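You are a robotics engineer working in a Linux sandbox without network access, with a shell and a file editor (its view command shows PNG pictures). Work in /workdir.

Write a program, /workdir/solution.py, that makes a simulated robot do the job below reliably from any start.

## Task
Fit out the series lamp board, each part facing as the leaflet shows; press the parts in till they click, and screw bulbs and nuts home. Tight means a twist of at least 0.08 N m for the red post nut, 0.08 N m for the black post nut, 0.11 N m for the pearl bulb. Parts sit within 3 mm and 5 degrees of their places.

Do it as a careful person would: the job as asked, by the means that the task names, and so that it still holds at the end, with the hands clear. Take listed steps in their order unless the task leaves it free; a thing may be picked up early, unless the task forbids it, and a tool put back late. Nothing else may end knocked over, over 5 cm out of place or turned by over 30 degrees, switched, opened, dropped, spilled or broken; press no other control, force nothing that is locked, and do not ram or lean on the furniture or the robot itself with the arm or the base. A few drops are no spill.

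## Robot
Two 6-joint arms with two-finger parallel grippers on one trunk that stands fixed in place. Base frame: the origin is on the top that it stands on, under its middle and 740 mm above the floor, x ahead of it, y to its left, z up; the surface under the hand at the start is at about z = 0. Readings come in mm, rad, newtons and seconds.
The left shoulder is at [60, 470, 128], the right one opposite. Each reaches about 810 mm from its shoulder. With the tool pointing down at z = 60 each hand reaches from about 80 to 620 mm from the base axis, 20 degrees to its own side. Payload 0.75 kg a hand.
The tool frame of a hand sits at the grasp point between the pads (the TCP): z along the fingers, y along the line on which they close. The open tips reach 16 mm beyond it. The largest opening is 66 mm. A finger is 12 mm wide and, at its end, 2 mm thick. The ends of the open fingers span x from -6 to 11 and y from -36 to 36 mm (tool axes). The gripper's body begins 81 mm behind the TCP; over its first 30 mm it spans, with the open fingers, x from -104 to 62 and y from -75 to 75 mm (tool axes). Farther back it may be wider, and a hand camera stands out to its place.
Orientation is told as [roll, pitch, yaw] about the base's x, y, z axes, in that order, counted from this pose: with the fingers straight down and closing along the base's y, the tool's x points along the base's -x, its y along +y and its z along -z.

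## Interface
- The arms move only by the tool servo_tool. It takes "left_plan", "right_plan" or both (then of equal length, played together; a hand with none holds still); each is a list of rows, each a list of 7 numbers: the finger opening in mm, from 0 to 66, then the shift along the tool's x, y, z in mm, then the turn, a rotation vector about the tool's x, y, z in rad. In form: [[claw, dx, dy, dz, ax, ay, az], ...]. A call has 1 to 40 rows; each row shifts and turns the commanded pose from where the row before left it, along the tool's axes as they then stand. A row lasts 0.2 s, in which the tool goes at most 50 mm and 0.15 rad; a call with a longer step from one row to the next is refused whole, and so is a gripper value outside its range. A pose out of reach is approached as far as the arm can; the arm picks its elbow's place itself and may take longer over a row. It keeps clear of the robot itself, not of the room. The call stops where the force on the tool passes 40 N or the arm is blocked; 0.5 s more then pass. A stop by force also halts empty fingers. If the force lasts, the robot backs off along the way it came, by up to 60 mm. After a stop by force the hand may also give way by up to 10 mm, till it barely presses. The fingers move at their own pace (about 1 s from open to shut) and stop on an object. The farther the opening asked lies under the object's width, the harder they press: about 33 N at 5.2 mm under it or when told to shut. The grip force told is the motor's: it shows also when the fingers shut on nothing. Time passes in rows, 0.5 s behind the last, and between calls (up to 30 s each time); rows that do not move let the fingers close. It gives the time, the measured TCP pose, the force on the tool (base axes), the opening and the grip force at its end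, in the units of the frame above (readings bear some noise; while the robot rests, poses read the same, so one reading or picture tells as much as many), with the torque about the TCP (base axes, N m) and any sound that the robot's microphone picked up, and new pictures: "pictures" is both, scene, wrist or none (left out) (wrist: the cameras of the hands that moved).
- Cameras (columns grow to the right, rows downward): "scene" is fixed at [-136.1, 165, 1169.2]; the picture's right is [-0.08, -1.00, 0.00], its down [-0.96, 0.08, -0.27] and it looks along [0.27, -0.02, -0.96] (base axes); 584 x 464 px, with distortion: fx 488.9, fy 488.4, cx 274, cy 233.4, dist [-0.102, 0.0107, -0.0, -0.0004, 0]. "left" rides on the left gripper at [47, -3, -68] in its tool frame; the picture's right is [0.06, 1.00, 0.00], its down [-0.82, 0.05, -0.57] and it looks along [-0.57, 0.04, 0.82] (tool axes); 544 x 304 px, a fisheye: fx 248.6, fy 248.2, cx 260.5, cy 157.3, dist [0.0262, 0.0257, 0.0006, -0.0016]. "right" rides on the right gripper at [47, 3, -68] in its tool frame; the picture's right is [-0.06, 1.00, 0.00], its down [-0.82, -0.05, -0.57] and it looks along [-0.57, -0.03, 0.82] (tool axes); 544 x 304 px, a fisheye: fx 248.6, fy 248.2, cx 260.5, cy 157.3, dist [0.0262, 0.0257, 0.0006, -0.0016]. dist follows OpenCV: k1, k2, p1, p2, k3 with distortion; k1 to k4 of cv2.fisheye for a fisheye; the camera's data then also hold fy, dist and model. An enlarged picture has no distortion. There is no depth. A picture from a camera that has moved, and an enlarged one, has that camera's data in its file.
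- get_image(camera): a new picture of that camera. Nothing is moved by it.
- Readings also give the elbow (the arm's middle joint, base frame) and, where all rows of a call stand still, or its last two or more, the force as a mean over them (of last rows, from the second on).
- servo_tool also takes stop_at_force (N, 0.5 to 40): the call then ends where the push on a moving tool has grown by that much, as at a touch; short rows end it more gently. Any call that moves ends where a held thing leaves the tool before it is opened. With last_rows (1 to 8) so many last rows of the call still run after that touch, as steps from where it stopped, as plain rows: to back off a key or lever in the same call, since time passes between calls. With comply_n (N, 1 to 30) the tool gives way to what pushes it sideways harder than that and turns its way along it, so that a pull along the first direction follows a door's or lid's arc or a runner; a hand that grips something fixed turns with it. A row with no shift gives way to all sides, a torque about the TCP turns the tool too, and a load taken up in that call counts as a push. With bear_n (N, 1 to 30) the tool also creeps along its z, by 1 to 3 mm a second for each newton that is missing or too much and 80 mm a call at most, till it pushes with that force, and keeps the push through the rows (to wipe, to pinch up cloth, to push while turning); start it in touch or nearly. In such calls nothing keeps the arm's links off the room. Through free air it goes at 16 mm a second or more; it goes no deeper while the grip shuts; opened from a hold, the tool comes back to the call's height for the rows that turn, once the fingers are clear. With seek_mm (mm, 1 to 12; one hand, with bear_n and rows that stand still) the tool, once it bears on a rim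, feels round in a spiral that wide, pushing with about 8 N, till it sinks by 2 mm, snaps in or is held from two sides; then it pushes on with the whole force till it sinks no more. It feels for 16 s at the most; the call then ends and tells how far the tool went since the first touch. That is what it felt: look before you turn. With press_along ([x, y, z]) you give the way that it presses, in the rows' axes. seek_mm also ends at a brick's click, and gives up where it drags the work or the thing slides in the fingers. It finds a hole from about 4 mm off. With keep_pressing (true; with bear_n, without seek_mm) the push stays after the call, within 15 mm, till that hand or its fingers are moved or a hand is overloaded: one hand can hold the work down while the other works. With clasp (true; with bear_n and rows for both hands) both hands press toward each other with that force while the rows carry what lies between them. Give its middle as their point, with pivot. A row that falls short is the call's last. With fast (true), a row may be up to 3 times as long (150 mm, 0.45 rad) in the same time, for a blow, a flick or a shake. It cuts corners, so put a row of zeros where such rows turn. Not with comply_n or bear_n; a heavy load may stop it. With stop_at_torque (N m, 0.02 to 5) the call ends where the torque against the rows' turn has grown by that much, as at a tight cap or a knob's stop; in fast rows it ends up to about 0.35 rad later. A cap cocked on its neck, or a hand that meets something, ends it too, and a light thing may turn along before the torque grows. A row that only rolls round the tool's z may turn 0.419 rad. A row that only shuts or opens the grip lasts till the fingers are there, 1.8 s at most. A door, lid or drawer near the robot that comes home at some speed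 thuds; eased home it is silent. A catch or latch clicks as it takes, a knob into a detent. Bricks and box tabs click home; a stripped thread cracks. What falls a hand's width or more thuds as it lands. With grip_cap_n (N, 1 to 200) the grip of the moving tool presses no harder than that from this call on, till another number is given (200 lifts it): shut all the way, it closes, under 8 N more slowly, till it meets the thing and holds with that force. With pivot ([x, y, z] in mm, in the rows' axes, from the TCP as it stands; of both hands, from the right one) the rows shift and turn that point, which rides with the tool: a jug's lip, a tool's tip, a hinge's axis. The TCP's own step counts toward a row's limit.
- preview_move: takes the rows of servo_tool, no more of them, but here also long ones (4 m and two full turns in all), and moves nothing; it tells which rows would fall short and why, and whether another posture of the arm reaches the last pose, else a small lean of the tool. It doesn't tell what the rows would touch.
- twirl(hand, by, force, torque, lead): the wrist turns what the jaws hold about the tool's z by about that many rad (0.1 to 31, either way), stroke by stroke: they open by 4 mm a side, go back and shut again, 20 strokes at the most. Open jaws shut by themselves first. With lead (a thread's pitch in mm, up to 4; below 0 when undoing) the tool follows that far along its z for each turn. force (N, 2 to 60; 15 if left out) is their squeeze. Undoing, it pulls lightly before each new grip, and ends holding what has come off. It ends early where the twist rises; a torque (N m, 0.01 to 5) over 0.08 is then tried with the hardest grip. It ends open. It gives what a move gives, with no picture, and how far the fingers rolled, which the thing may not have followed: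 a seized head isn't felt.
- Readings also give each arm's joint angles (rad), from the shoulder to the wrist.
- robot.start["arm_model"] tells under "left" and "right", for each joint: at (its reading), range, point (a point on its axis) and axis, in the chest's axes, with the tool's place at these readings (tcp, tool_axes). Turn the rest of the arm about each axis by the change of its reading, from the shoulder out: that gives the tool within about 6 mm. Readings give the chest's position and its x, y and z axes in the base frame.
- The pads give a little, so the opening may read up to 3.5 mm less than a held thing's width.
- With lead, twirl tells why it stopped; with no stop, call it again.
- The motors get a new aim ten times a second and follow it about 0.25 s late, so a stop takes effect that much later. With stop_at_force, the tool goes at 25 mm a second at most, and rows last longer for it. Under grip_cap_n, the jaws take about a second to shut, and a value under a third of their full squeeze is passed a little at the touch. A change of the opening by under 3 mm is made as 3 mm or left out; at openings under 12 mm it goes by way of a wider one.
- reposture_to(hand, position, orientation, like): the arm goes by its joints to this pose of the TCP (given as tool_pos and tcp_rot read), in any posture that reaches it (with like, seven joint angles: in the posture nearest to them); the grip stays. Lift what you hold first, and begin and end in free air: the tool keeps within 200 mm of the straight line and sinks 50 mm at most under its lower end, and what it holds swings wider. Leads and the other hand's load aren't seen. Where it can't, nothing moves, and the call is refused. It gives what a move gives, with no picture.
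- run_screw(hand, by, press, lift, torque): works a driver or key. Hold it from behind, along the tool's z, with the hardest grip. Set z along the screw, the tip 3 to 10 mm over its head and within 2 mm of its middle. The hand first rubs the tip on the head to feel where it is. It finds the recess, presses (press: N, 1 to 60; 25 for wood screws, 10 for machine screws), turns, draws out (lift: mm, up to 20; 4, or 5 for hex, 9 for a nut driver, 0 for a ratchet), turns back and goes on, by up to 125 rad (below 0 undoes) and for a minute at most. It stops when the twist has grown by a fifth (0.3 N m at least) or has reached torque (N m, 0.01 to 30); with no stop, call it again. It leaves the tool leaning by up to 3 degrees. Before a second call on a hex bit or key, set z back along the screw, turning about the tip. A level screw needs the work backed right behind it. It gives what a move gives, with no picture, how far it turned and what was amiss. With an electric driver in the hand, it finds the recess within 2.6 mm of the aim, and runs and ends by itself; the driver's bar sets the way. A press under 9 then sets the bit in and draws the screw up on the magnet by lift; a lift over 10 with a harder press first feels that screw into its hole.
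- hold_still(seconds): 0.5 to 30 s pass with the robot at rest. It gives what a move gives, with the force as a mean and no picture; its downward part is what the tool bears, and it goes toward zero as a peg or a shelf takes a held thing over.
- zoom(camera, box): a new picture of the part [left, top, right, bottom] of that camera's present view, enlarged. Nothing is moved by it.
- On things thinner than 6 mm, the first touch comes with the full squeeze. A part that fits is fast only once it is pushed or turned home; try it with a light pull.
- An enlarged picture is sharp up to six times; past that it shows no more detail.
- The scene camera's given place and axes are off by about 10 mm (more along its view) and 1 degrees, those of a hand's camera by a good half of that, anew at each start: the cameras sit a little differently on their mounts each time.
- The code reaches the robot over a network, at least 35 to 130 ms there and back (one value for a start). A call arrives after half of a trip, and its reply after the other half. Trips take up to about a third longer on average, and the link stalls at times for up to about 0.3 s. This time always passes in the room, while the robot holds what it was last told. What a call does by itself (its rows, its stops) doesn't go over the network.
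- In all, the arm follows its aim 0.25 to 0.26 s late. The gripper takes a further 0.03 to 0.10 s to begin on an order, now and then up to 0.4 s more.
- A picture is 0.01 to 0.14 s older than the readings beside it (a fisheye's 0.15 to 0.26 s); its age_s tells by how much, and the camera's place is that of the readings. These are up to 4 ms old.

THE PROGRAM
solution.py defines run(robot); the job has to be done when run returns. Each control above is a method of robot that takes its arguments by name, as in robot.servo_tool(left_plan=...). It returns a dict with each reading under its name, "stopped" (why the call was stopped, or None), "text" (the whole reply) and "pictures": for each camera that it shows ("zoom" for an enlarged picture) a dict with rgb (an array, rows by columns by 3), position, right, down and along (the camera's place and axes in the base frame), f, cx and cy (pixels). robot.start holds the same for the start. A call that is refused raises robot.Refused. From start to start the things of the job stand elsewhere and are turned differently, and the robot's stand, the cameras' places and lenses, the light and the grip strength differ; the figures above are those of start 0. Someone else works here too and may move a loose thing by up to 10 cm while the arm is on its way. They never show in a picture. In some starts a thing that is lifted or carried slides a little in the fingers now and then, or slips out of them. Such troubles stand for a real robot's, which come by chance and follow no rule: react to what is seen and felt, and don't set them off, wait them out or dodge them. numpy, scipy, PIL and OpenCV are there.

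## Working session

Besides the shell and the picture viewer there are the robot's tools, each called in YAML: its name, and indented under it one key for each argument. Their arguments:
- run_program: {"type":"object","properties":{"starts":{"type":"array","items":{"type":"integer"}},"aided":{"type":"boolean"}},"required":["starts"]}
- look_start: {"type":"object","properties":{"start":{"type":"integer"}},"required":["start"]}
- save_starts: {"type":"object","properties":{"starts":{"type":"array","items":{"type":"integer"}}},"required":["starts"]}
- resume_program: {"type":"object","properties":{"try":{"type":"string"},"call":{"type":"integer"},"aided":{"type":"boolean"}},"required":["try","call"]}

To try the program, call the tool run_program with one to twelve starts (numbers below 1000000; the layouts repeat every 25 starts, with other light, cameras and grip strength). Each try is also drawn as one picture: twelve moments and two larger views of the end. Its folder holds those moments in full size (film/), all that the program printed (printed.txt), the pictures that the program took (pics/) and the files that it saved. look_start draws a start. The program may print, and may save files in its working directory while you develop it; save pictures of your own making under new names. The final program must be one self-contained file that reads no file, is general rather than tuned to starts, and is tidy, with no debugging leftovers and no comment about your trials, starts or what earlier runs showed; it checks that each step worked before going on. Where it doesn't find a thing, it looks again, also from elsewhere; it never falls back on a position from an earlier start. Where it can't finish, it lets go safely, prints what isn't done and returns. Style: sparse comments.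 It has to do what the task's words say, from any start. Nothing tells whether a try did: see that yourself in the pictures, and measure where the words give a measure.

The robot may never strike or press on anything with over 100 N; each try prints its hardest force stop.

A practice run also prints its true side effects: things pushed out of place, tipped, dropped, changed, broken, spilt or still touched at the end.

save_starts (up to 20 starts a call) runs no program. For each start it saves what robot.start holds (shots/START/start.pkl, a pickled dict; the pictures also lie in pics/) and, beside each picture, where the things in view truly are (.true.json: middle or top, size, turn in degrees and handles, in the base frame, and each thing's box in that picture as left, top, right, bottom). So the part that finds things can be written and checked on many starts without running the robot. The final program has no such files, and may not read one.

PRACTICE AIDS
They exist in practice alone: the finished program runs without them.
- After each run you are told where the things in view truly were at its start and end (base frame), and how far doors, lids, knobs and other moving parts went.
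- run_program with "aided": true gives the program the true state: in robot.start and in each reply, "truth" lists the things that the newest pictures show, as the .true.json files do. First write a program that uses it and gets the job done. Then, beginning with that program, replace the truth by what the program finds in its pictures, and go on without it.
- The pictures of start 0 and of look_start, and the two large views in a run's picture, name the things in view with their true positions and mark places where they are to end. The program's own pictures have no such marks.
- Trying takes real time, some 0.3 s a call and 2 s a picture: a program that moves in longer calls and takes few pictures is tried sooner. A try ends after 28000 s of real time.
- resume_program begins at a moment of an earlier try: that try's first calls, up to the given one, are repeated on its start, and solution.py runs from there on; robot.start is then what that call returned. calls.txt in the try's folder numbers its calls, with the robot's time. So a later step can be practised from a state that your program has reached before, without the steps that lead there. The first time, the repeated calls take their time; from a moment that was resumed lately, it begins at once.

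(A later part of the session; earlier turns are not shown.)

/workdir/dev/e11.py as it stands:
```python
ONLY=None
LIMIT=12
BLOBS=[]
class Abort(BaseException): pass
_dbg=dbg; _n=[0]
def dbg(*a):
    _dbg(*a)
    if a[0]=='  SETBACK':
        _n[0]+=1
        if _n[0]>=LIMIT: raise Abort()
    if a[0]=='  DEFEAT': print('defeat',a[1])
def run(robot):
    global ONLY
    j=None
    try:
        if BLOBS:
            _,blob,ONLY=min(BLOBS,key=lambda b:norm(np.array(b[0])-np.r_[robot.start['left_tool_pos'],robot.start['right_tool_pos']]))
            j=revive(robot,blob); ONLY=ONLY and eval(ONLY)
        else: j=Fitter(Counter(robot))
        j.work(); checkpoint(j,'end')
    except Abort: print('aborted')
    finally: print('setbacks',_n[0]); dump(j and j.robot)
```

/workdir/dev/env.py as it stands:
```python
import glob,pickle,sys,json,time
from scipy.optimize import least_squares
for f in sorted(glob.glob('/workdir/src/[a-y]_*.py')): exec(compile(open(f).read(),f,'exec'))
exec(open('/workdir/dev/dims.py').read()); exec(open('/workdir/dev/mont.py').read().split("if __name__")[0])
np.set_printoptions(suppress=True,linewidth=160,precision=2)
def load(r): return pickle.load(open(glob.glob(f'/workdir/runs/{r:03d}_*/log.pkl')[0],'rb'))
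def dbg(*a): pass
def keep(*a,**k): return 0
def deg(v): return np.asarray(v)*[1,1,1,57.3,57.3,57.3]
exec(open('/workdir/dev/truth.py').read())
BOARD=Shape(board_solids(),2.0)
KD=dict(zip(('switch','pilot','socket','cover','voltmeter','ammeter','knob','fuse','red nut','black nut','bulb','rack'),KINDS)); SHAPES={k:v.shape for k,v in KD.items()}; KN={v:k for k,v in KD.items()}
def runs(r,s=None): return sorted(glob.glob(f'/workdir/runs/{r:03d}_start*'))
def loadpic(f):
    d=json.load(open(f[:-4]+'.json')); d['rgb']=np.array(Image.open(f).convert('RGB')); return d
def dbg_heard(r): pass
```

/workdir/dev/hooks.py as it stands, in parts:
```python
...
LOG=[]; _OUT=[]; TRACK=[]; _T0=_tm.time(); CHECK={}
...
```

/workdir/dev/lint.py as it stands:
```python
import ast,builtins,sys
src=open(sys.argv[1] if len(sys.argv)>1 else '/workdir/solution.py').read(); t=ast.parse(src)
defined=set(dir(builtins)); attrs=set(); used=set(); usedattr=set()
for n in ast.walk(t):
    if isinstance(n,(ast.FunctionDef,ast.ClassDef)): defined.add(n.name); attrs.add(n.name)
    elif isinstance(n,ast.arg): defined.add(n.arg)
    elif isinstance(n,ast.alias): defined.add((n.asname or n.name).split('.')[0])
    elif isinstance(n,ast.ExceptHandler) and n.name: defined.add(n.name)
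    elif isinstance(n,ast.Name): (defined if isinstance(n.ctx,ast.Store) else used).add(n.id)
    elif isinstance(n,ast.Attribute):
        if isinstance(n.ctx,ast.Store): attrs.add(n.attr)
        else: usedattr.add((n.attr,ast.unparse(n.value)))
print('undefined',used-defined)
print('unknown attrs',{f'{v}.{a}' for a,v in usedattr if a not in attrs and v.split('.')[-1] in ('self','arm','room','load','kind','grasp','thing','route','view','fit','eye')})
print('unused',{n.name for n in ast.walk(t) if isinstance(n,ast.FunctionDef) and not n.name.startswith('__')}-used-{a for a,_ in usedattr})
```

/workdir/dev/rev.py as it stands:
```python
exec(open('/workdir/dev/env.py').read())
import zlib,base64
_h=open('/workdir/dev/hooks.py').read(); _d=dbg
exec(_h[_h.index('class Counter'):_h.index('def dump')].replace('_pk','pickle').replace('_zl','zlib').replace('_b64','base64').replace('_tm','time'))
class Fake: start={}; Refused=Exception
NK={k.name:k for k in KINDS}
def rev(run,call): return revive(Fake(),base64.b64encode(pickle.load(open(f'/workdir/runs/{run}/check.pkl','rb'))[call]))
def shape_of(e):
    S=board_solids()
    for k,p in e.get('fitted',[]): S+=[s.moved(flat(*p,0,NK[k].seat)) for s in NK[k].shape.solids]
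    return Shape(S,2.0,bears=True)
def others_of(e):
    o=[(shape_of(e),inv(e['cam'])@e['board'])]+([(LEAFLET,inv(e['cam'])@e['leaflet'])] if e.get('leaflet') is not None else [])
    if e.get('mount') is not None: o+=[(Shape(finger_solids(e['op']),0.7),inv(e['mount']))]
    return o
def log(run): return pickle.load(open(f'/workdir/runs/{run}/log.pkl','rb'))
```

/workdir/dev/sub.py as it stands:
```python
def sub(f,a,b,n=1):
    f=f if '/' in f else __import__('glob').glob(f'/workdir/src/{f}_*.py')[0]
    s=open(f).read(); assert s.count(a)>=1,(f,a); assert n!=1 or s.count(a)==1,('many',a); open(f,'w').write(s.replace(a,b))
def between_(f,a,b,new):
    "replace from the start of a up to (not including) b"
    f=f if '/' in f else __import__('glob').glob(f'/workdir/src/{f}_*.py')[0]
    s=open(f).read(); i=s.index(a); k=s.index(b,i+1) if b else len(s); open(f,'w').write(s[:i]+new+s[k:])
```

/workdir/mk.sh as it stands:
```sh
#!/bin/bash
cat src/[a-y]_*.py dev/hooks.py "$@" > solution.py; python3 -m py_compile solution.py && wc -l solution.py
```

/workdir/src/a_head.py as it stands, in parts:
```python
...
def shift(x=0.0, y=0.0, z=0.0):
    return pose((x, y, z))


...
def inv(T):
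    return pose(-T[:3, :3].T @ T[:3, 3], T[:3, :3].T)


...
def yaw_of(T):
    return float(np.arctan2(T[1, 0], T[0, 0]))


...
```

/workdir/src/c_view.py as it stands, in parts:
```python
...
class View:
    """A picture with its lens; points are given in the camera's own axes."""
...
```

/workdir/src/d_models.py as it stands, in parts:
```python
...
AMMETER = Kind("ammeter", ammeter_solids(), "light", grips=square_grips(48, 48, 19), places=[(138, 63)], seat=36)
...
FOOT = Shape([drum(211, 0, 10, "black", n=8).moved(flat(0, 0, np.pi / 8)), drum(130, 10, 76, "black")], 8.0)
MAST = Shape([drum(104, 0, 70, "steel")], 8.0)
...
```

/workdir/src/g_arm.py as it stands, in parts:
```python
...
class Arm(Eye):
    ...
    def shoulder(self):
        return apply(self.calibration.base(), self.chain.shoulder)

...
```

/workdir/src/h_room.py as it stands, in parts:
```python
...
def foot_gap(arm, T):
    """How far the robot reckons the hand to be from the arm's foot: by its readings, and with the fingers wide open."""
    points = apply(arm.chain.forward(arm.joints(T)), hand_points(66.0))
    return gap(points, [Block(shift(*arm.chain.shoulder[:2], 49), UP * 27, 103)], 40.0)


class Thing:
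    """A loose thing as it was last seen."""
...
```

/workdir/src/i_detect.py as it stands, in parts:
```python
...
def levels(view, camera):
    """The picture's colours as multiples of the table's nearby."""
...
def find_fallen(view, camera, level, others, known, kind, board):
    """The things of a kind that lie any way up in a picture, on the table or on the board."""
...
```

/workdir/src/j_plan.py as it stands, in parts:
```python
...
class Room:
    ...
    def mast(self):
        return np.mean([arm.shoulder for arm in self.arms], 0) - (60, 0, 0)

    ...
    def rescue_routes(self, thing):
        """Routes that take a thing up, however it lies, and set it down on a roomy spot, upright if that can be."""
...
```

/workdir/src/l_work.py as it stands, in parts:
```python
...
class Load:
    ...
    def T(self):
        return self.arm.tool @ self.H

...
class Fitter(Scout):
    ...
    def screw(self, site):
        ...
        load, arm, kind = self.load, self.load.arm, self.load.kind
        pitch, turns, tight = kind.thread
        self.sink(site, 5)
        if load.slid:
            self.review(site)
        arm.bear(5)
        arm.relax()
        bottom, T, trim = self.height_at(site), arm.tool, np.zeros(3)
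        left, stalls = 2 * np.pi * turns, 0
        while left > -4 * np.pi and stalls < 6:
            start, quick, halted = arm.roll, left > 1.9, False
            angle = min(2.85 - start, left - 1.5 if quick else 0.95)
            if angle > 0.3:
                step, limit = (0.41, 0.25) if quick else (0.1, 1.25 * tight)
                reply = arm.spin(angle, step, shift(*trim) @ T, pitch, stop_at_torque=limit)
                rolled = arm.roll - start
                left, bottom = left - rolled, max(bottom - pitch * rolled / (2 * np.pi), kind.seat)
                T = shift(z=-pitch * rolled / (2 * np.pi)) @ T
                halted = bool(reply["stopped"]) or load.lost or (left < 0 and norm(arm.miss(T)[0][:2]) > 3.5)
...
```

```bash
cd /workdir && cat > dev/t38.py <<'E'
exec(open('/workdir/dev/rev.py').read())
L=log('031_start9'); j=rev('031_start9',248)
def feet(e): return [(MAST,inv(e['cam'])@shift(*j.room.mast[:2]))]+[(FOOT,inv(e['cam'])@shift(*a.shoulder[:2])) for a in j.arms]
e=L[78]; v=View(e['pic']); lv=levels(v,e['cam']); known=[Thing(NK[k],T,q) for k,T,q in e['things'] if q>0.6]
h=find_fallen(v,e['cam'],lv,others_of(e)+feet(e),known,AMMETER,e['board'])[0]
j.room.things=[t for t in j.room.things if t.kind is not AMMETER]+[h]
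t=time.time(); R=j.room.rescue_routes(h); print(time.time()-t)
for r in R: print(round(r.cost),r.arm.name,round(r.grasp.lean,2),r.grasp.width,r.grasp.opening,(h.T@r.grasp.T)[:3,3],r.goal[:3,3],np.degrees(np.arccos(r.goal[2,2])),foot_gap(r.arm,h.T@r.grasp.T))
E
python3 dev/t38.py; cat res.sh
```

```text
0.4997885227203369
278 right 0.7 48 66.0 [ 193.34 -385.45   16.49] [ 146.91 -220.     23.9 ] 90.0 33.42736743282048
284 right 0.6 48 66.0 [ 192.78 -386.07   17.18] [ 147.06 -220.     27.41] 98.59436692696235 33.4990108828488
286 right 0.5 48 66.0 [ 192.17 -386.75   17.72] [ 147.06 -220.     27.41] 98.59436692696235 33.195319220973026
286 right 0.7 48 66.0 [ 193.34 -385.45   16.49] [ 147.06 -220.     27.41] 98.59436692696235 33.42736743282048
294 right 0.7 48 66.0 [ 184.71 -395.03   16.49] [ 146.91 -220.     23.9 ] 90.0 21.651819732637897
301 right 0.7 48 66.0 [ 184.71 -395.03   16.49] [ 147.06 -220.     27.41] 98.59436692696235 21.651819732637897
302 right 0.6 48 66.0 [ 184.15 -395.65   17.18] [ 147.06 -220.     27.41] 98.59436692696235 21.270870890851786
303 right 0.7 48 57 [ 193.34 -385.45   16.49] [ 146.91 -220.     23.9 ] 90.0 33.42736743282048
#!/bin/bash
# ./res.sh RUNDIR:CALL[:ONLY-list] ... -> solution.py resuming from those checkpoints (LIMIT=n env: setbacks till abort)
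python3 - "$@" <<'PY'
import sys,pickle,base64,zlib,os
s=open('dev/e11.py').read(); B=[]
for a in sys.argv[1:]:
    run,call,only=(a.split(':')+[None])[:3]; b=pickle.load(open(f'runs/{run}/check.pkl','rb'))[int(call)]
    d=pickle.loads(zlib.decompress(b)); B.append(([float(v) for e in d['arms'] for v in e['read'][:3,3]],base64.b64encode(b).decode(),only))
s=s.replace('BLOBS=[]','BLOBS='+repr(B)).replace('LIMIT=12','LIMIT='+os.environ.get('LIMIT','12'))
open('/tmp/e.py','w').write(s)
PY
./mk.sh /tmp/e.py
```

```bash
cd /workdir && python3 - <<'E'
exec(open('dev/sub.py').read())
sub('l','''        left, stalls = 2 * np.pi * turns, 0
''','''        left, stalls = 2 * np.pi * turns, 0
        dbg("      ENGAGED", yaw_of(load.T) * 57.3, "board", yaw_of(site @ inv(load.place)) * 57.3)
''')
s=open('dev/e11.py').read()
s=s.replace("""    if a[0]=='  DEFEAT': print('defeat',a[1])""","""    if a[0]=='  DEFEAT': print('defeat',a[1]); raise Abort()
    if a[0]=='==': _n[1:]=[len(LOG)]
    if len(_n)>1 and len(LOG)>_n[1]+110: _n[1:]=[]; raise Abort()""")
open('dev/e11.py','w').write(s)
E
cat > dev/sum.sh <<'E'
#!/bin/bash
# dev/sum.sh RUNNO : one-screen digest of each try
for d in /workdir/runs/$1_start*; do echo "## $(basename $d) $(tail -1 $d/dbg.txt | cut -c1-50)"
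awk '/^==/{p=$0; sub(/clock.*/,"",p); y=""} /^  route/{if(y==""){for(i=1;i<=NF;i++) if($i=="end") y=$(i-1)}} /ENGAGED/{if(p~/nut/) g=g sprintf(" %.0f",($2-y+720)%360)} /SETBACK|POPPED|DEFEAT|HALT|REGRIP|LOST|anew|crossing|refused|thud|crack/{print substr(p,4) ":" substr($0,1,110)} /snug/{s=s " " $2} /^==/{if(s!="")t=t " |" s; s=""} END{gsub(/0\./,".",t); print "snug" t; print "nut turn" g}' $d/dbg.txt | tr -s ' ' | uniq -c | cut -c6-; done
E
./mk.sh dev/e11.py && python3 dev/lint.py
```

```text
2466 solution.py
undefined set()
unknown attrs {'self.PRIOR'}
unused {'dbg_peek', 'run'}
```

run_program:
  starts: [15,16,42,18,19,25,26,27,28,29,30,32]

```text
start 15: the program ran to its end; ended at 1160 s after 644 calls; force stops 0; side effects: none; picture: runs/032_start15/film.png
truly, at the start (base frame, mm): series lamp board middle [316.0, -75.0, 38.0], turned -89.0 degrees; switch module middle [4.0, 209.0, 14.0], turned 32.0 degrees; switch module middle [127.0, 306.0, 14.0], turned 90.0 degrees; switch module middle [347.0, 170.0, 14.0], turned 105.0 degrees; pilot lamp module middle [404.0, 341.0, 13.0], turned -168.0 degrees; three-pin module middle [104.0, 172.0, 12.0], turned 80.0 degrees; cover plate middle [461.0, 255.0, 5.0], turned 8.0 degrees; round voltmeter middle [268.0, -367.0, 13.0], turned 89.0 degrees; square ammeter middle [172.0, -334.0, 13.0], turned 109.0 degrees; fuse carrier middle [482.0, 31.0, 15.0], turned 43.0 degrees; fuse carrier middle [252.0, 172.0, 15.0], turned 140.0 degrees; pointer knob middle [252.0, -490.0, 9.0], turned -123.0 degrees; red post nut middle [155.0, -20.0, 9.0], turned -54.0 degrees; black post nut middle [113.0, -151.0, 9.0], turned -155.0 degrees; pearl bulb middle [466.0, -65.0, 38.0], turned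 -135.0 degrees; pearl bulb middle [512.0, -467.0, 38.0], turned -142.0 degrees
truly, at the end (base frame, mm): series lamp board middle [318.0, -75.0, 38.0], turned -89.0 degrees; switch module middle [253.0, 59.0, 51.0], turned -89.0 degrees; switch module middle [254.0, 3.0, 51.0], turned -89.0 degrees; switch module middle [253.0, 31.0, 51.0], turned -89.0 degrees; pilot lamp module middle [255.0, -25.0, 50.0], turned 91.0 degrees; three-pin module middle [255.0, -64.0, 49.0], turned -89.0 degrees; cover plate middle [254.0, -8.0, 53.0], turned -89.0 degrees; round voltmeter middle [382.0, -141.0, 49.0], turned -89.0 degrees; square ammeter middle [384.0, -211.0, 49.0], turned -89.0 degrees; fuse carrier middle [320.0, -15.0, 66.0], turned 91.0 degrees; fuse carrier middle [319.0, 60.0, 66.0], turned 91.0 degrees; pointer knob middle [322.0, -94.0, 57.0], turned -89.0 degrees; red post nut middle [324.0, -159.0, 62.0], turned -74.0 degrees; black post nut middle [325.0, -214.0, 62.0], turned 161.0 degrees; pearl bulb middle [381.0, -73.0, 94.0], turned 114.0 degrees; pearl bulb middle [377.0, 67.0, 94.0], turned 151.0 degrees
setbacks 1
real 1640 in calls 1583

start 16: the program ran to its end; ended at 1420 s after 763 calls; force stops 0; side effects: none; picture: runs/032_start16/film.png
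truly, at the start (base frame, mm): series lamp board middle [359.0, -80.0, 38.0], turned 90.0 degrees; switch module middle [190.0, 461.0, 14.0], turned 17.0 degrees; switch module middle [215.0, -110.0, 14.0], turned 64.0 degrees; switch module middle [180.0, 105.0, 14.0], turned -173.0 degrees; pilot lamp module middle [146.0, 343.0, 13.0], turned -89.0 degrees; three-pin module middle [277.0, 338.0, 12.0], turned 49.0 degrees; cover plate middle [494.0, 321.0, 5.0], turned 50.0 degrees; round voltmeter middle [74.0, -112.0, 13.0], turned -83.0 degrees; square ammeter middle [140.0, -193.0, 13.0], turned 96.0 degrees; fuse carrier middle [259.0, 219.0, 15.0], turned -22.0 degrees; fuse carrier middle [159.0, 37.0, 15.0], turned 138.0 degrees; pointer knob middle [163.0, -288.0, 9.0], turned -98.0 degrees; red post nut middle [305.0, -407.0, 9.0], turned -22.0 degrees; black post nut middle [213.0, -450.0, 9.0], turned -49.0 degrees; pearl bulb middle [530.0, -297.0, 38.0], turned -81.0 degrees; pearl bulb middle [465.0, -541.0, 38.0], turned 49.0 degrees
truly, at the end (base frame, mm): series lamp board middle [356.0, -83.0, 38.0], turned 90.0 degrees; switch module middle [418.0, -162.0, 51.0], turned 90.0 degrees; switch module middle [418.0, -218.0, 51.0], turned 90.0 degrees; switch module middle [418.0, -190.0, 51.0], turned 90.0 degrees; pilot lamp module middle [418.0, -134.0, 50.0], turned 90.0 degrees; three-pin module middle [418.0, -95.0, 49.0], turned 90.0 degrees; cover plate middle [418.0, -151.0, 53.0], turned 90.0 degrees; round voltmeter middle [293.0, -15.0, 49.0], turned 90.0 degrees; square ammeter middle [293.0, 55.0, 49.0], turned 90.0 degrees; fuse carrier middle [352.0, -143.0, 66.0], turned -90.0 degrees; fuse carrier middle [352.0, -218.0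, 67.0], turned 90.0 degrees; pointer knob middle [352.0, -63.0, 57.0], turned 90.0 degrees; red post nut middle [352.0, 2.0, 62.0], turned 27.0 degrees; black post nut middle [352.0, 57.0, 62.0], turned 23.0 degrees; pearl bulb middle [293.0, -223.0, 94.0], turned 52.0 degrees; pearl bulb middle [293.0, -153.0, 94.0], turned -81.0 degrees
setbacks 0
real 1988 in calls 1923

start 42: the program ran to its end; ended at 1467 s after 834 calls; force stops 0; side effects: none; picture: runs/032_start42/film.png
truly, at the start (base frame, mm): series lamp board middle [368.0, 116.0, 38.0], turned -94.0 degrees; switch module middle [176.0, 163.0, 14.0], turned -71.0 degrees; switch module middle [222.0, 521.0, 14.0], turned 166.0 degrees; switch module middle [72.0, 343.0, 14.0], turned -9.0 degrees; pilot lamp module middle [220.0, 367.0, 13.0], turned -163.0 degrees; three-pin module middle [52.0, 194.0, 12.0], turned -31.0 degrees; cover plate middle [345.0, 492.0, 5.0], turned 110.0 degrees; round voltmeter middle [309.0, -189.0, 13.0], turned -24.0 degrees; square ammeter middle [89.0, -340.0, 13.0], turned 8.0 degrees; fuse carrier middle [333.0, 341.0, 15.0], turned -177.0 degrees; fuse carrier middle [212.0, 433.0, 15.0], turned 19.0 degrees; pointer knob middle [224.0, -265.0, 9.0], turned -147.0 degrees; red post nut middle [161.0, -30.0, 9.0], turned 53.0 degrees; black post nut middle [82.0, 18.0, 9.0], turned 119.0 degrees; pearl bulb middle [516.0, -289.0, 38.0], turned -88.0 degrees; pearl bulb middle [275.0, -391.0, 38.0], turned 137.0 degrees
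truly, at the end (base frame, mm): series lamp board middle [369.0, 119.0, 38.0], turned -94.0 degrees; switch module middle [316.0, 258.0, 51.0], turned -93.0 degrees; switch module middle [314.0, 230.0, 51.0], turned -94.0 degrees; switch module middle [313.0, 202.0, 51.0], turned -94.0 degrees; pilot lamp module middle [311.0, 174.0, 50.0], turned 86.0 degrees; three-pin module middle [308.0, 136.0, 49.0], turned -94.0 degrees; cover plate middle [312.0, 191.0, 53.0], turned -94.0 degrees; round voltmeter middle [427.0, 47.0, 49.0], turned -94.0 degrees; square ammeter middle [423.0, -22.0, 49.0], turned -94.0 degrees; fuse carrier middle [382.0, 254.0, 66.0], turned -94.0 degrees; fuse carrier middle [377.0, 179.0, 66.0], turned -94.0 degrees; pointer knob middle [372.0, 99.0, 57.0], turned -98.0 degrees; red post nut middle [367.0, 34.0, 62.0], turned 72.0 degrees; black post nut middle [364.0, -21.0, 62.0], turned 176.0 degrees; pearl bulb middle [432.0, 115.0, 94.0], turned -160.0 degrees; pearl bulb middle [437.0, 185.0, 94.0], turned 33.0 degrees
setbacks 2
real 2102 in calls 2023

start 18: the program ran to its end; ended at 1691 s after 753 calls; force stops 0; side effects: none; picture: runs/032_start18/film.png
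truly, at the start (base frame, mm): series lamp board middle [328.0, -65.0, 38.0], turned -89.0 degrees; switch module middle [426.0, 175.0, 14.0], turned -8.0 degrees; switch module middle [150.0, 124.0, 14.0], turned 177.0 degrees; switch module middle [59.0, 158.0, 14.0], turned 177.0 degrees; pilot lamp module middle [43.0, 254.0, 13.0], turned 22.0 degrees; three-pin module middle [263.0, 378.0, 12.0], turned -69.0 degrees; cover plate middle [497.0, 320.0, 5.0], turned 161.0 degrees; round voltmeter middle [125.0, -90.0, 13.0], turned -17.0 degrees; square ammeter middle [88.0, -173.0, 13.0], turned 54.0 degrees; fuse carrier middle [241.0, 238.0, 15.0], turned 18.0 degrees; fuse carrier middle [115.0, 36.0, 15.0], turned 79.0 degrees; pointer knob middle [266.0, -414.0, 9.0], turned 116.0 degrees; red post nut middle [90.0, -288.0, 9.0], turned -127.0 degrees; black post nut middle [465.0, -96.0, 9.0], turned -96.0 degrees; pearl bulb middle [319.0, -338.0, 38.0], turned 157.0 degrees; pearl bulb middle [214.0, -293.0, 38.0], turned 179.0 degrees
truly, at the end (base frame, mm): series lamp board middle [328.0, -65.0, 38.0], turned -89.0 degrees; switch module middle [264.0, 41.0, 51.0], turned -89.0 degrees; switch module middle [264.0, 13.0, 51.0], turned -89.0 degrees; switch module middle [263.0, 69.0, 51.0], turned -89.0 degrees; pilot lamp module middle [265.0, -15.0, 50.0], turned 91.0 degrees; three-pin module middle [266.0, -54.0, 49.0], turned -89.0 degrees; cover plate middle [264.0, 2.0, 53.0], turned -89.0 degrees; round voltmeter middle [392.0, -132.0, 49.0], turned -89.0 degrees; square ammeter middle [394.0, -202.0, 49.0], turned -89.0 degrees; fuse carrier middle [329.0, 70.0, 66.0], turned 91.0 degrees; fuse carrier middle [331.0, -4.0, 66.0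], turned 91.0 degrees; pointer knob middle [332.0, -85.0, 57.0], turned -89.0 degrees; red post nut middle [334.0, -150.0, 62.0], turned -136.0 degrees; black post nut middle [335.0, -205.0, 62.0], turned -59.0 degrees; pearl bulb middle [319.0, -338.0, 38.0], turned 157.0 degrees; pearl bulb middle [214.0, -293.0, 38.0], turned 179.0 degrees
aborted
setbacks 10
real 2082 in calls 1952

start 19: the program ran to its end; ended at 1335 s after 731 calls; force stops 0; side effects: none; picture: runs/032_start19/film.png
truly, at the start (base frame, mm): series lamp board middle [325.0, -60.0, 38.0], turned -90.0 degrees; switch module middle [154.0, -104.0, 14.0], turned 63.0 degrees; switch module middle [220.0, 174.0, 14.0], turned 22.0 degrees; switch module middle [87.0, 13.0, 14.0], turned 144.0 degrees; pilot lamp module middle [81.0, 348.0, 13.0], turned -159.0 degrees; three-pin module middle [188.0, 340.0, 12.0], turned -145.0 degrees; cover plate middle [454.0, 275.0, 5.0], turned -52.0 degrees; round voltmeter middle [67.0, -95.0, 13.0], turned -105.0 degrees; square ammeter middle [279.0, -453.0, 13.0], turned 110.0 degrees; fuse carrier middle [170.0, 21.0, 15.0], turned -119.0 degrees; fuse carrier middle [474.0, -21.0, 15.0], turned -139.0 degrees; pointer knob middle [147.0, -381.0, 9.0], turned -93.0 degrees; red post nut middle [201.0, -340.0, 9.0], turned 117.0 degrees; black post nut middle [309.0, -292.0, 9.0], turned 0.0 degrees; pearl bulb middle [226.0, -558.0, 38.0], turned 152.0 degrees; pearl bulb middle [310.0, -349.0, 38.0], turned 127.0 degrees
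truly, at the end (base frame, mm): series lamp board middle [325.0, -59.0, 38.0], turned -90.0 degrees; switch module middle [263.0, 48.0, 51.0], turned -90.0 degrees; switch module middle [263.0, 76.0, 51.0], turned -90.0 degrees; switch module middle [263.0, 20.0, 51.0], turned -89.0 degrees; pilot lamp module middle [263.0, -8.0, 50.0], turned -90.0 degrees; three-pin module middle [263.0, -47.0, 49.0], turned -90.0 degrees; cover plate middle [263.0, 9.0, 53.0], turned -90.0 degrees; round voltmeter middle [389.0, -127.0, 49.0], turned -90.0 degrees; square ammeter middle [389.0, -197.0, 49.0], turned -90.0 degrees; fuse carrier middle [329.0, 76.0, 66.0], turned -90.0 degrees; fuse carrier middle [329.0, 1.0, 66.0], turned -90.0 degrees; pointer knob middle [330.0, -79.0, 57.0], turned -90.0 degrees; red post nut middle [330.0, -144.0, 62.0], turned 114.0 degrees; black post nut middle [330.0, -199.0, 62.0], turned 130.0 degrees; pearl bulb middle [388.0, -59.0, 94.0], turned 38.0 degrees; pearl bulb middle [388.0, 11.0, 94.0], turned 36.0 degrees
setbacks 2
real 1833 in calls 1734

start 25: the program ran to its end; ended at 1392 s after 806 calls; force stops 0; side effects: none; picture: runs/032_start25/film.png
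truly, at the start (base frame, mm): series lamp board middle [276.0, 49.0, 38.0], turned -2.0 degrees; switch module middle [308.0, 330.0, 14.0], turned -95.0 degrees; switch module middle [22.0, 316.0, 14.0], turned 147.0 degrees; switch module middle [44.0, 167.0, 14.0], turned 16.0 degrees; pilot lamp module middle [303.0, 230.0, 13.0], turned 47.0 degrees; three-pin module middle [307.0, 432.0, 12.0], turned -89.0 degrees; cover plate middle [458.0, 435.0, 5.0], turned -104.0 degrees; round voltmeter middle [475.0, -248.0, 13.0], turned -60.0 degrees; square ammeter middle [202.0, -280.0, 13.0], turned -36.0 degrees; fuse carrier middle [99.0, 347.0, 15.0], turned 135.0 degrees; fuse carrier middle [202.0, 397.0, 15.0], turned 58.0 degrees; pointer knob middle [206.0, -181.0, 9.0], turned 6.0 degrees; red post nut middle [352.0, -120.0, 9.0], turned 134.0 degrees; black post nut middle [271.0, -342.0, 9.0], turned 145.0 degrees; pearl bulb middle [513.0, -329.0, 38.0], turned -24.0 degrees; pearl bulb middle [303.0, -204.0, 38.0], turned 133.0 degrees
truly, at the end (base frame, mm): series lamp board middle [275.0, 54.0, 38.0], turned -2.0 degrees; switch module middle [166.0, -5.0, 51.0], turned -2.0 degrees; switch module middle [194.0, -6.0, 51.0], turned -2.0 degrees; switch module middle [138.0, -4.0, 51.0], turned -2.0 degrees; pilot lamp module middle [222.0, -7.0, 50.0], turned -2.0 degrees; three-pin module middle [261.0, -8.0, 49.0], turned -2.0 degrees; cover plate middle [205.0, -6.0, 53.0], turned -2.0 degrees; round voltmeter middle [345.0, 115.0, 49.0], turned -1.0 degrees; square ammeter middle [415.0, 113.0, 49.0], turned -2.0 degrees; fuse carrier middle [215.0, 60.0, 66.0], turned 179.0 degrees; fuse carrier middle [140.0, 62.0, 66.0], turned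 -1.0 degrees; pointer knob middle [295.0, 57.0, 57.0], turned -1.0 degrees; red post nut middle [360.0, 55.0, 62.0], turned -163.0 degrees; black post nut middle [415.0, 53.0, 62.0], turned -136.0 degrees; pearl bulb middle [277.0, 117.0, 94.0], turned -92.0 degrees; pearl bulb middle [137.0, 121.0, 94.0], turned 20.0 degrees
setbacks 0
real 1932 in calls 1858

start 26: the program ran to its end; ended at 1235 s after 720 calls; force stops 0; side effects: none; picture: runs/032_start26/film.png
truly, at the start (base frame, mm): series lamp board middle [325.0, 42.0, 38.0], turned -90.0 degrees; switch module middle [300.0, 389.0, 14.0], turned -89.0 degrees; switch module middle [276.0, 297.0, 14.0], turned 89.0 degrees; switch module middle [183.0, 358.0, 14.0], turned -112.0 degrees; pilot lamp module middle [82.0, 334.0, 13.0], turned -86.0 degrees; three-pin module middle [127.0, 231.0, 12.0], turned -60.0 degrees; cover plate middle [522.0, 293.0, 5.0], turned 8.0 degrees; round voltmeter middle [130.0, -43.0, 13.0], turned 179.0 degrees; square ammeter middle [244.0, -268.0, 13.0], turned -112.0 degrees; fuse carrier middle [477.0, 127.0, 15.0], turned 148.0 degrees; fuse carrier middle [355.0, 324.0, 15.0], turned -112.0 degrees; pointer knob middle [101.0, -109.0, 9.0], turned -142.0 degrees; red post nut middle [48.0, -308.0, 9.0], turned 87.0 degrees; black post nut middle [225.0, -391.0, 9.0], turned -167.0 degrees; pearl bulb middle [251.0, -454.0, 38.0], turned -163.0 degrees; pearl bulb middle [319.0, -219.0, 38.0], turned -65.0 degrees
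truly, at the end (base frame, mm): series lamp board middle [327.0, 44.0, 38.0], turned -90.0 degrees; switch module middle [266.0, 179.0, 51.0], turned -91.0 degrees; switch module middle [265.0, 151.0, 51.0], turned -90.0 degrees; switch module middle [265.0, 123.0, 51.0], turned -90.0 degrees; pilot lamp module middle [265.0, 95.0, 50.0], turned -91.0 degrees; three-pin module middle [265.0, 56.0, 49.0], turned -90.0 degrees; cover plate middle [265.0, 112.0, 53.0], turned -91.0 degrees; round voltmeter middle [389.0, -25.0, 49.0], turned -91.0 degrees; square ammeter middle [389.0, -95.0, 49.0], turned -90.0 degrees; fuse carrier middle [331.0, 104.0, 66.0], turned 90.0 degrees; fuse carrier middle [332.0, 179.0, 66.0], turned -90.0 degrees; pointer knob middle [330.0, 24.0, 57.0], turned -91.0 degrees; red post nut middle [330.0, -41.0, 62.0], turned 48.0 degrees; black post nut middle [330.0, -96.0, 62.0], turned -92.0 degrees; pearl bulb middle [391.0, 183.0, 94.0], turned 119.0 degrees; pearl bulb middle [390.0, 113.0, 94.0], turned -172.0 degrees
setbacks 1
real 1767 in calls 1710

start 27: the program ran to its end; ended at 1166 s after 652 calls; force stops 0; side effects: none; picture: runs/032_start27/film.png
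truly, at the start (base frame, mm): series lamp board middle [257.0, 16.0, 38.0], turned -89.0 degrees; switch module middle [58.0, 165.0, 14.0], turned 66.0 degrees; switch module middle [145.0, 263.0, 14.0], turned 79.0 degrees; switch module middle [221.0, 478.0, 14.0], turned 68.0 degrees; pilot lamp module middle [242.0, 273.0, 13.0], turned -165.0 degrees; three-pin module middle [336.0, 421.0, 12.0], turned -80.0 degrees; cover plate middle [459.0, 312.0, 5.0], turned 108.0 degrees; round voltmeter middle [418.0, -157.0, 13.0], turned -56.0 degrees; square ammeter middle [85.0, -157.0, 13.0], turned -136.0 degrees; fuse carrier middle [39.0, 242.0, 15.0], turned 70.0 degrees; fuse carrier middle [199.0, 342.0, 15.0], turned -82.0 degrees; pointer knob middle [206.0, -464.0, 9.0], turned 176.0 degrees; red post nut middle [110.0, -58.0, 9.0], turned 98.0 degrees; black post nut middle [489.0, -293.0, 9.0], turned 14.0 degrees; pearl bulb middle [199.0, -293.0, 38.0], turned 65.0 degrees; pearl bulb middle [51.0, -320.0, 38.0], turned -91.0 degrees
truly, at the end (base frame, mm): series lamp board middle [259.0, 17.0, 38.0], turned -89.0 degrees; switch module middle [196.0, 124.0, 51.0], turned -90.0 degrees; switch module middle [196.0, 152.0, 51.0], turned -89.0 degrees; switch module middle [196.0, 96.0, 51.0], turned -90.0 degrees; pilot lamp module middle [196.0, 68.0, 50.0], turned 91.0 degrees; three-pin module middle [197.0, 29.0, 49.0], turned -89.0 degrees; cover plate middle [196.0, 85.0, 53.0], turned -89.0 degrees; round voltmeter middle [322.0, -50.0, 49.0], turned -89.0 degrees; square ammeter middle [323.0, -120.0, 49.0], turned -90.0 degrees; fuse carrier middle [261.0, 152.0, 66.0], turned 90.0 degrees; fuse carrier middle [262.0, 77.0, 66.0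], turned -90.0 degrees; pointer knob middle [263.0, -3.0, 57.0], turned -89.0 degrees; red post nut middle [263.0, -68.0, 62.0], turned 168.0 degrees; black post nut middle [264.0, -123.0, 62.0], turned -160.0 degrees; pearl bulb middle [321.0, 88.0, 94.0], turned -42.0 degrees; pearl bulb middle [320.0, 158.0, 94.0], turned 70.0 degrees
setbacks 1
real 1624 in calls 1566

start 28: the program ran to its end; ended at 1468 s after 682 calls; force stops 0; side effects: none; picture: runs/032_start28/film.png
truly, at the start (base frame, mm): series lamp board middle [271.0, 71.0, 38.0], turned -90.0 degrees; switch module middle [333.0, 572.0, 14.0], turned 132.0 degrees; switch module middle [363.0, 322.0, 14.0], turned -17.0 degrees; switch module middle [118.0, 73.0, 14.0], turned -119.0 degrees; pilot lamp module middle [249.0, 500.0, 13.0], turned 6.0 degrees; three-pin module middle [288.0, 365.0, 12.0], turned -55.0 degrees; cover plate middle [431.0, 474.0, 5.0], turned 8.0 degrees; round voltmeter middle [81.0, -292.0, 13.0], turned 9.0 degrees; square ammeter middle [183.0, -248.0, 13.0], turned -120.0 degrees; fuse carrier middle [17.0, 245.0, 15.0], turned 122.0 degrees; fuse carrier middle [143.0, 339.0, 15.0], turned 130.0 degrees; pointer knob middle [269.0, -243.0, 9.0], turned 79.0 degrees; red post nut middle [416.0, -1.0, 9.0], turned 154.0 degrees; black post nut middle [107.0, -29.0, 9.0], turned -150.0 degrees; pearl bulb middle [429.0, 73.0, 38.0], turned -121.0 degrees; pearl bulb middle [202.0, -152.0, 38.0], turned -105.0 degrees
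truly, at the end (base frame, mm): series lamp board middle [271.0, 71.0, 38.0], turned -90.0 degrees; switch module middle [210.0, 179.0, 52.0], turned -91.0 degrees; switch module middle [211.0, 207.0, 52.0], turned -91.0 degrees; switch module middle [210.0, 151.0, 51.0], turned -91.0 degrees; pilot lamp module middle [210.0, 123.0, 50.0], turned -91.0 degrees; three-pin module middle [480.0, 349.0, 12.0], turned 178.0 degrees; cover plate middle [431.0, 474.0, 5.0], turned 8.0 degrees; round voltmeter middle [81.0, -292.0, 13.0], turned 9.0 degrees; square ammeter middle [183.0, -248.0, 13.0], turned -120.0 degrees; fuse carrier middle [17.0, 245.0, 15.0], turned 122.0 degrees; fuse carrier middle [143.0, 339.0, 15.0], turned 130.0 degrees; pointer knob middle [269.0, -243.0, 9.0], turned 79.0 degrees; red post nut middle [416.0, -1.0, 9.0], turned 154.0 degrees; black post nut middle [107.0, -29.0, 9.0], turned -150.0 degrees; pearl bulb middle [429.0, 73.0, 38.0], turned -121.0 degrees; pearl bulb middle [202.0, -152.0, 38.0], turned -105.0 degrees
aborted
setbacks 2
real 1764 in calls 1564

start 29: the program ran to its end; ended at 1243 s after 705 calls; force stops 0; side effects: none; picture: runs/032_start29/film.png
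truly, at the start (base frame, mm): series lamp board middle [325.0, -60.0, 38.0], turned -90.0 degrees; switch module middle [473.0, 112.0, 14.0], turned 169.0 degrees; switch module middle [168.0, -4.0, 14.0], turned 164.0 degrees; switch module middle [137.0, 126.0, 14.0], turned -115.0 degrees; pilot lamp module middle [189.0, 279.0, 13.0], turned -131.0 degrees; three-pin module middle [24.0, 301.0, 12.0], turned -105.0 degrees; cover plate middle [453.0, 244.0, 5.0], turned 156.0 degrees; round voltmeter middle [380.0, -581.0, 13.0], turned -46.0 degrees; square ammeter middle [485.0, -144.0, 13.0], turned -83.0 degrees; fuse carrier middle [77.0, 95.0, 15.0], turned 104.0 degrees; fuse carrier middle [115.0, 230.0, 15.0], turned 73.0 degrees; pointer knob middle [228.0, -313.0, 9.0], turned 166.0 degrees; red post nut middle [220.0, -528.0, 9.0], turned -61.0 degrees; black post nut middle [283.0, -287.0, 9.0], turned -163.0 degrees; pearl bulb middle [261.0, -399.0, 38.0], turned 53.0 degrees; pearl bulb middle [527.0, -419.0, 38.0], turned -34.0 degrees
truly, at the end (base frame, mm): series lamp board middle [324.0, -60.0, 38.0], turned -90.0 degrees; switch module middle [262.0, 19.0, 51.0], turned -90.0 degrees; switch module middle [262.0, 47.0, 51.0], turned -90.0 degrees; switch module middle [262.0, 75.0, 51.0], turned -90.0 degrees; pilot lamp module middle [263.0, -9.0, 50.0], turned -90.0 degrees; three-pin module middle [262.0, -48.0, 49.0], turned -90.0 degrees; cover plate middle [262.0, 8.0, 53.0], turned -90.0 degrees; round voltmeter middle [387.0, -128.0, 49.0], turned -90.0 degrees; square ammeter middle [387.0, -198.0, 49.0], turned -90.0 degrees; fuse carrier middle [328.0, 0.0, 66.0], turned 90.0 degrees; fuse carrier middle [328.0, 75.0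, 66.0], turned 90.0 degrees; pointer knob middle [328.0, -80.0, 57.0], turned -91.0 degrees; red post nut middle [328.0, -145.0, 62.0], turned -145.0 degrees; black post nut middle [328.0, -200.0, 62.0], turned 176.0 degrees; pearl bulb middle [387.0, -60.0, 94.0], turned -100.0 degrees; pearl bulb middle [387.0, 80.0, 94.0], turned -115.0 degrees
setbacks 2
real 1727 in calls 1664

start 30: the program ran to its end; ended at 1348 s after 713 calls; force stops 0; side effects: none; picture: runs/032_start30/film.png
truly, at the start (base frame, mm): series lamp board middle [313.0, -53.0, 38.0], turned -95.0 degrees; switch module middle [109.0, 131.0, 14.0], turned -129.0 degrees; switch module middle [220.0, 187.0, 14.0], turned -80.0 degrees; switch module middle [481.0, 89.0, 14.0], turned 117.0 degrees; pilot lamp module middle [136.0, 343.0, 13.0], turned -68.0 degrees; cover plate middle [402.0, 268.0, 5.0], turned -86.0 degrees; round voltmeter middle [471.0, -315.0, 13.0], turned 11.0 degrees; square ammeter middle [298.0, -363.0, 13.0], turned -31.0 degrees; fuse carrier middle [228.0, 231.0, 15.0], turned 8.0 degrees; fuse carrier middle [129.0, -1.0, 15.0], turned -83.0 degrees; pointer knob middle [92.0, -258.0, 9.0], turned 145.0 degrees; red post nut middle [59.0, -318.0, 9.0], turned 108.0 degrees; black post nut middle [293.0, -294.0, 9.0], turned -70.0 degrees; pearl bulb middle [477.0, -211.0, 38.0], turned -142.0 degrees; pearl bulb middle [293.0, -457.0, 38.0], turned 15.0 degrees; pearl bulb middle [567.0, -373.0, 38.0], turned -63.0 degrees
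truly, at the end (base frame, mm): series lamp board middle [316.0, -52.0, 38.0], turned -95.0 degrees; switch module middle [264.0, 60.0, 51.0], turned -95.0 degrees; switch module middle [266.0, 88.0, 51.0], turned -95.0 degrees; switch module middle [261.0, 33.0, 51.0], turned -95.0 degrees; pilot lamp module middle [259.0, 5.0, 50.0], turned 85.0 degrees; three-pin module middle [255.0, -34.0, 49.0], turned -95.0 degrees; cover plate middle [260.0, 22.0, 53.0], turned -95.0 degrees; round voltmeter middle [372.0, -125.0, 49.0], turned -95.0 degrees; square ammeter middle [366.0, -195.0, 49.0], turned -95.0 degrees; fuse carrier middle [324.0, 8.0, 66.0], turned 85.0 degrees; fuse carrier middle [332.0, 83.0, 66.0], turned -95.0 degrees; pointer knob middle [318.0, -72.0, 57.0], turned -95.0 degrees; red post nut middle [312.0, -137.0, 62.0], turned 54.0 degrees; black post nut middle [307.0, -191.0, 62.0], turned -67.0 degrees; pearl bulb middle [378.0, -57.0, 94.0], turned 65.0 degrees; pearl bulb middle [385.0, 13.0, 94.0], turned -47.0 degrees
setbacks 1
real 1811 in calls 1746

start 32: the program ran to its end; ended at 1455 s after 480 calls; force stops 0; side effects: none; picture: runs/032_start32/film.png
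truly, at the start (base frame, mm): series lamp board middle [322.0, -70.0, 38.0], turned -88.0 degrees; switch module middle [159.0, 18.0, 14.0], turned -52.0 degrees; switch module middle [82.0, 311.0, 14.0], turned -108.0 degrees; switch module middle [530.0, 218.0, 14.0], turned 168.0 degrees; pilot lamp module middle [48.0, 115.0, 13.0], turned -77.0 degrees; three-pin module middle [407.0, 179.0, 12.0], turned 67.0 degrees; cover plate middle [251.0, 295.0, 5.0], turned -177.0 degrees; round voltmeter middle [310.0, -341.0, 13.0], turned -99.0 degrees; square ammeter middle [499.0, -454.0, 13.0], turned 76.0 degrees; fuse carrier middle [472.0, 54.0, 15.0], turned 96.0 degrees; fuse carrier middle [152.0, -85.0, 15.0], turned 75.0 degrees; pointer knob middle [335.0, -481.0, 9.0], turned 159.0 degrees; red post nut middle [259.0, -507.0, 9.0], turned -138.0 degrees; black post nut middle [166.0, -261.0, 9.0], turned 117.0 degrees; pearl bulb middle [484.0, -251.0, 38.0], turned 176.0 degrees; pearl bulb middle [188.0, -549.0, 38.0], turned -162.0 degrees
truly, at the end (base frame, mm): series lamp board middle [322.0, -70.0, 38.0], turned -88.0 degrees; switch module middle [255.0, 63.0, 51.0], turned -88.0 degrees; switch module middle [257.0, 7.0, 51.0], turned -88.0 degrees; switch module middle [256.0, 35.0, 51.0], turned -88.0 degrees; pilot lamp module middle [259.0, -21.0, 50.0], turned -88.0 degrees; three-pin module middle [260.0, -60.0, 49.0], turned -88.0 degrees; cover plate middle [258.0, -4.0, 53.0], turned -88.0 degrees; round voltmeter middle [241.0, -297.0, 13.0], turned -102.0 degrees; square ammeter middle [499.0, -454.0, 13.0], turned 76.0 degrees; fuse carrier middle [472.0, 54.0, 15.0], turned 96.0 degrees; fuse carrier middle [152.0, -85.0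, 15.0], turned 75.0 degrees; pointer knob middle [335.0, -481.0, 9.0], turned 159.0 degrees; red post nut middle [259.0, -507.0, 9.0], turned -138.0 degrees; black post nut middle [166.0, -261.0, 9.0], turned 117.0 degrees; pearl bulb middle [484.0, -251.0, 38.0], turned 176.0 degrees; pearl bulb middle [188.0, -549.0, 38.0], turned -162.0 degrees
aborted
setbacks 2
real 1758 in calls 1352
```

```bash
cd /workdir && dev/sum.sh 032 | cut -c1-260
```

```text
## 032_start15 == end call 644 clock 1160.40
 1 bulb (0, 63) call 588 : SETBACK the hand doesn't get down to it 
 1 snug | .05 .06 .05 .05 .07 .09 .09 .12 .09 .10 .07 .03 .05 -.04 -.00 -.13 .22 .39 | .17 .12 .10 .17 .23 | .22 .22 | .31 | .32
 1 nut turn 338 317
## 032_start16 == end call 763 clock 1419.60
 1 snug | .12 .12 .13 .12 .11 .20 .32 | .09 .11 .12 .15 .11 .14 .16 .13 .20 .23 | .16 .13 .16 .41 | .39 | .17 .20 .23
 1 nut turn 49 73
## 032_start18     hints scene []
 3 black nut (140, 4) call 434 : SETBACK it isn't where it was 
 1 black nut (140, 4) call 434 : REGRIP 15.70
 7 bulb (-70, 63) call 521 : SETBACK there is no way to bring it to its place 
 1 snug | .09 .05 .11 .09 .10 .06 .10 .12 .18 .17 .18 .20 | .14 .13 .03 .06 .19 .18
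 1 nut turn 351 282
## 032_start19 == end call 731 clock 1334.90
 1 switch module (-107, -62) call 60 : REGRIP 38.90
 1 knob (20, 4) call 277 : SETBACK it has been moved 
 1 knob (20, 4) call 277 : SETBACK it isn't where it was 
 2 fuse carrier (-60, 4) call 370 : REGRIP 12.90
 1 snug | .04 .04 -.00 -.07 -.06 -.02 .08 .02 .07 .08 .07 .13 .08 .15 .19 .10 | .19 .10 .01 .15 .31 | .32 | .32 | .15 .17 .16 .20 .27
 1 nut turn 356 130
## 032_start25 == end call 806 clock 1391.70
 1 switch module (-135, -62) call 36 : crossing 270 150 17.85 44
 1 snug | .02 .08 .10 .10 .11 .11 .10 .13 .16 .15 .18 .25 | .08 .07 .07 .09 .10 .09 .10 .15 .21 | .09 .13 .22 .22 | .12 .10 .10 .14 .23 .27 | .11 .14 .56
 1 nut turn 58 80
## 032_start26 == end call 720 clock 1234.70
 1 fuse carrier (-60, 4) call 316 : SETBACK it doesn't go in 
 1 fuse carrier (-60, 4) call 316 : REGRIP 12.90
 1 snug | .14 .11 .19 .14 .13 .11 .12 .09 .06 | .23 .22 | .30 | .27 .83 | .43
 1 nut turn 324 75
## 032_start27 == end call 652 clock 1166.10
 1 ammeter (138, 63) call 232 : SETBACK it doesn't go in 
 1 bulb (-140, 63) call 539 : crossing 270 150 14.06 74
 1 snug | .10 .11 .18 .26 | .16 .20 | .34 | .32 | .16 .38
 1 nut turn 70 185
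## 032_start28     hints left [(0.74, [468.0, 340.0, 12.0])]
 1 three-pin module (-12, -62) call 245 : HALT clock: 614.4 | stopped in row 6 (left hand): the held thing left the tool; the commanded pose is no
 1 three-pin module (-12, -62) call 245 : SETBACK stopped in row 6 (left hand): the held thing left the tool; the commanded pose is now the measured o
 1 three-pin module (-12, -62) call 245 : LOST at [275.38 355.48 96.98] 254
 1 three-pin module (-12, -62) call 245 : HALT clock: 935.9 | left hand out of reach, approached as far as the arm can: row 10 (row 10: joint 5 at
 1 three-pin module (-12, -62) call 245 : HALT clock: 1026.8 | stopped in row 7 (left hand): the held thing left the tool; the commanded pose is n
 1 three-pin module (-12, -62) call 245 : SETBACK stopped in row 7 (left hand): the held thing left the tool; the commanded pose is now the measured o
 1 three-pin module (-12, -62) call 245 : LOST at [448.48 340.28 118.64] 463
 1 three-pin module (-12, -62) call 245 : HALT clock: 1351.8 | left hand out of reach, approached as far as the arm can: row 11 (row 11: joint 5 a
 1 snug
 1 nut turn
## 032_start29 == end call 705 clock 1243.30
 1 pilot lamp module (-51, -62) call 115 : SETBACK it has been moved 
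 1 pilot lamp module (-51, -62) call 115 : SETBACK it isn't where it was 
 1 cover plate (-68, -62) call 176 : REGRIP 57.10
 1 cover plate (-68, -62) call 176 : REGRIP 56.80
 1 snug | -.00 .05 .09 .08 .08 .09 .12 .06 .14 .23 | .02 .08 .09 .09 .14 .12 .09 .09 .15 .25 | .05 .04 .03 -.00 -.01 -.01 .02 -.02 .02 .01 -.04 .02 .02 -.03 -.02 -.00 .22 .29 | .48 | .38
 1 nut turn 276 340
## 032_start30 == end call 713 clock 1347.80
 1 switch module (-135, -62) call 65 : SETBACK it doesn't go in 
 1 switch module (-135, -62) call 65 : REGRIP 38.90
 1 snug | .16 .48 | .09 .07 .10 .11 .13 .23 .20 | .34 | .21 .15 .27 | .37
 1 nut turn 319 6
## 032_start32     hints left []
 1 switch module (-107, -62) call 93 : REGRIP 38.90
 2 voltmeter (68, 63) call 236 : SETBACK it isn't where it was 
 1 snug
 1 nut turn
## 032_start42 == end call 834 clock 1467.20
 1 voltmeter (68, 63) call 219 : SETBACK it doesn't go in 
 1 voltmeter (68, 63) call 219 : REGRIP 49.60
 1 voltmeter (68, 63) call 219 : REGRIP 49.30
 2 ammeter (138, 63) call 284 : REGRIP 47.00
 1 fuse carrier (-60, 4) call 408 : REGRIP 12.80
 1 fuse carrier (-60, 4) call 408 : SETBACK it doesn't click 
 1 fuse carrier (-60, 4) call 408 : REGRIP 12.80
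 1 snug | .15 .13 .13 .10 .21 .27 | .22 .21 | .20 .17 .17 .13 .40 | .22 .18 .17 .19 .62 | .28 .46
 1 nut turn 35 57
```

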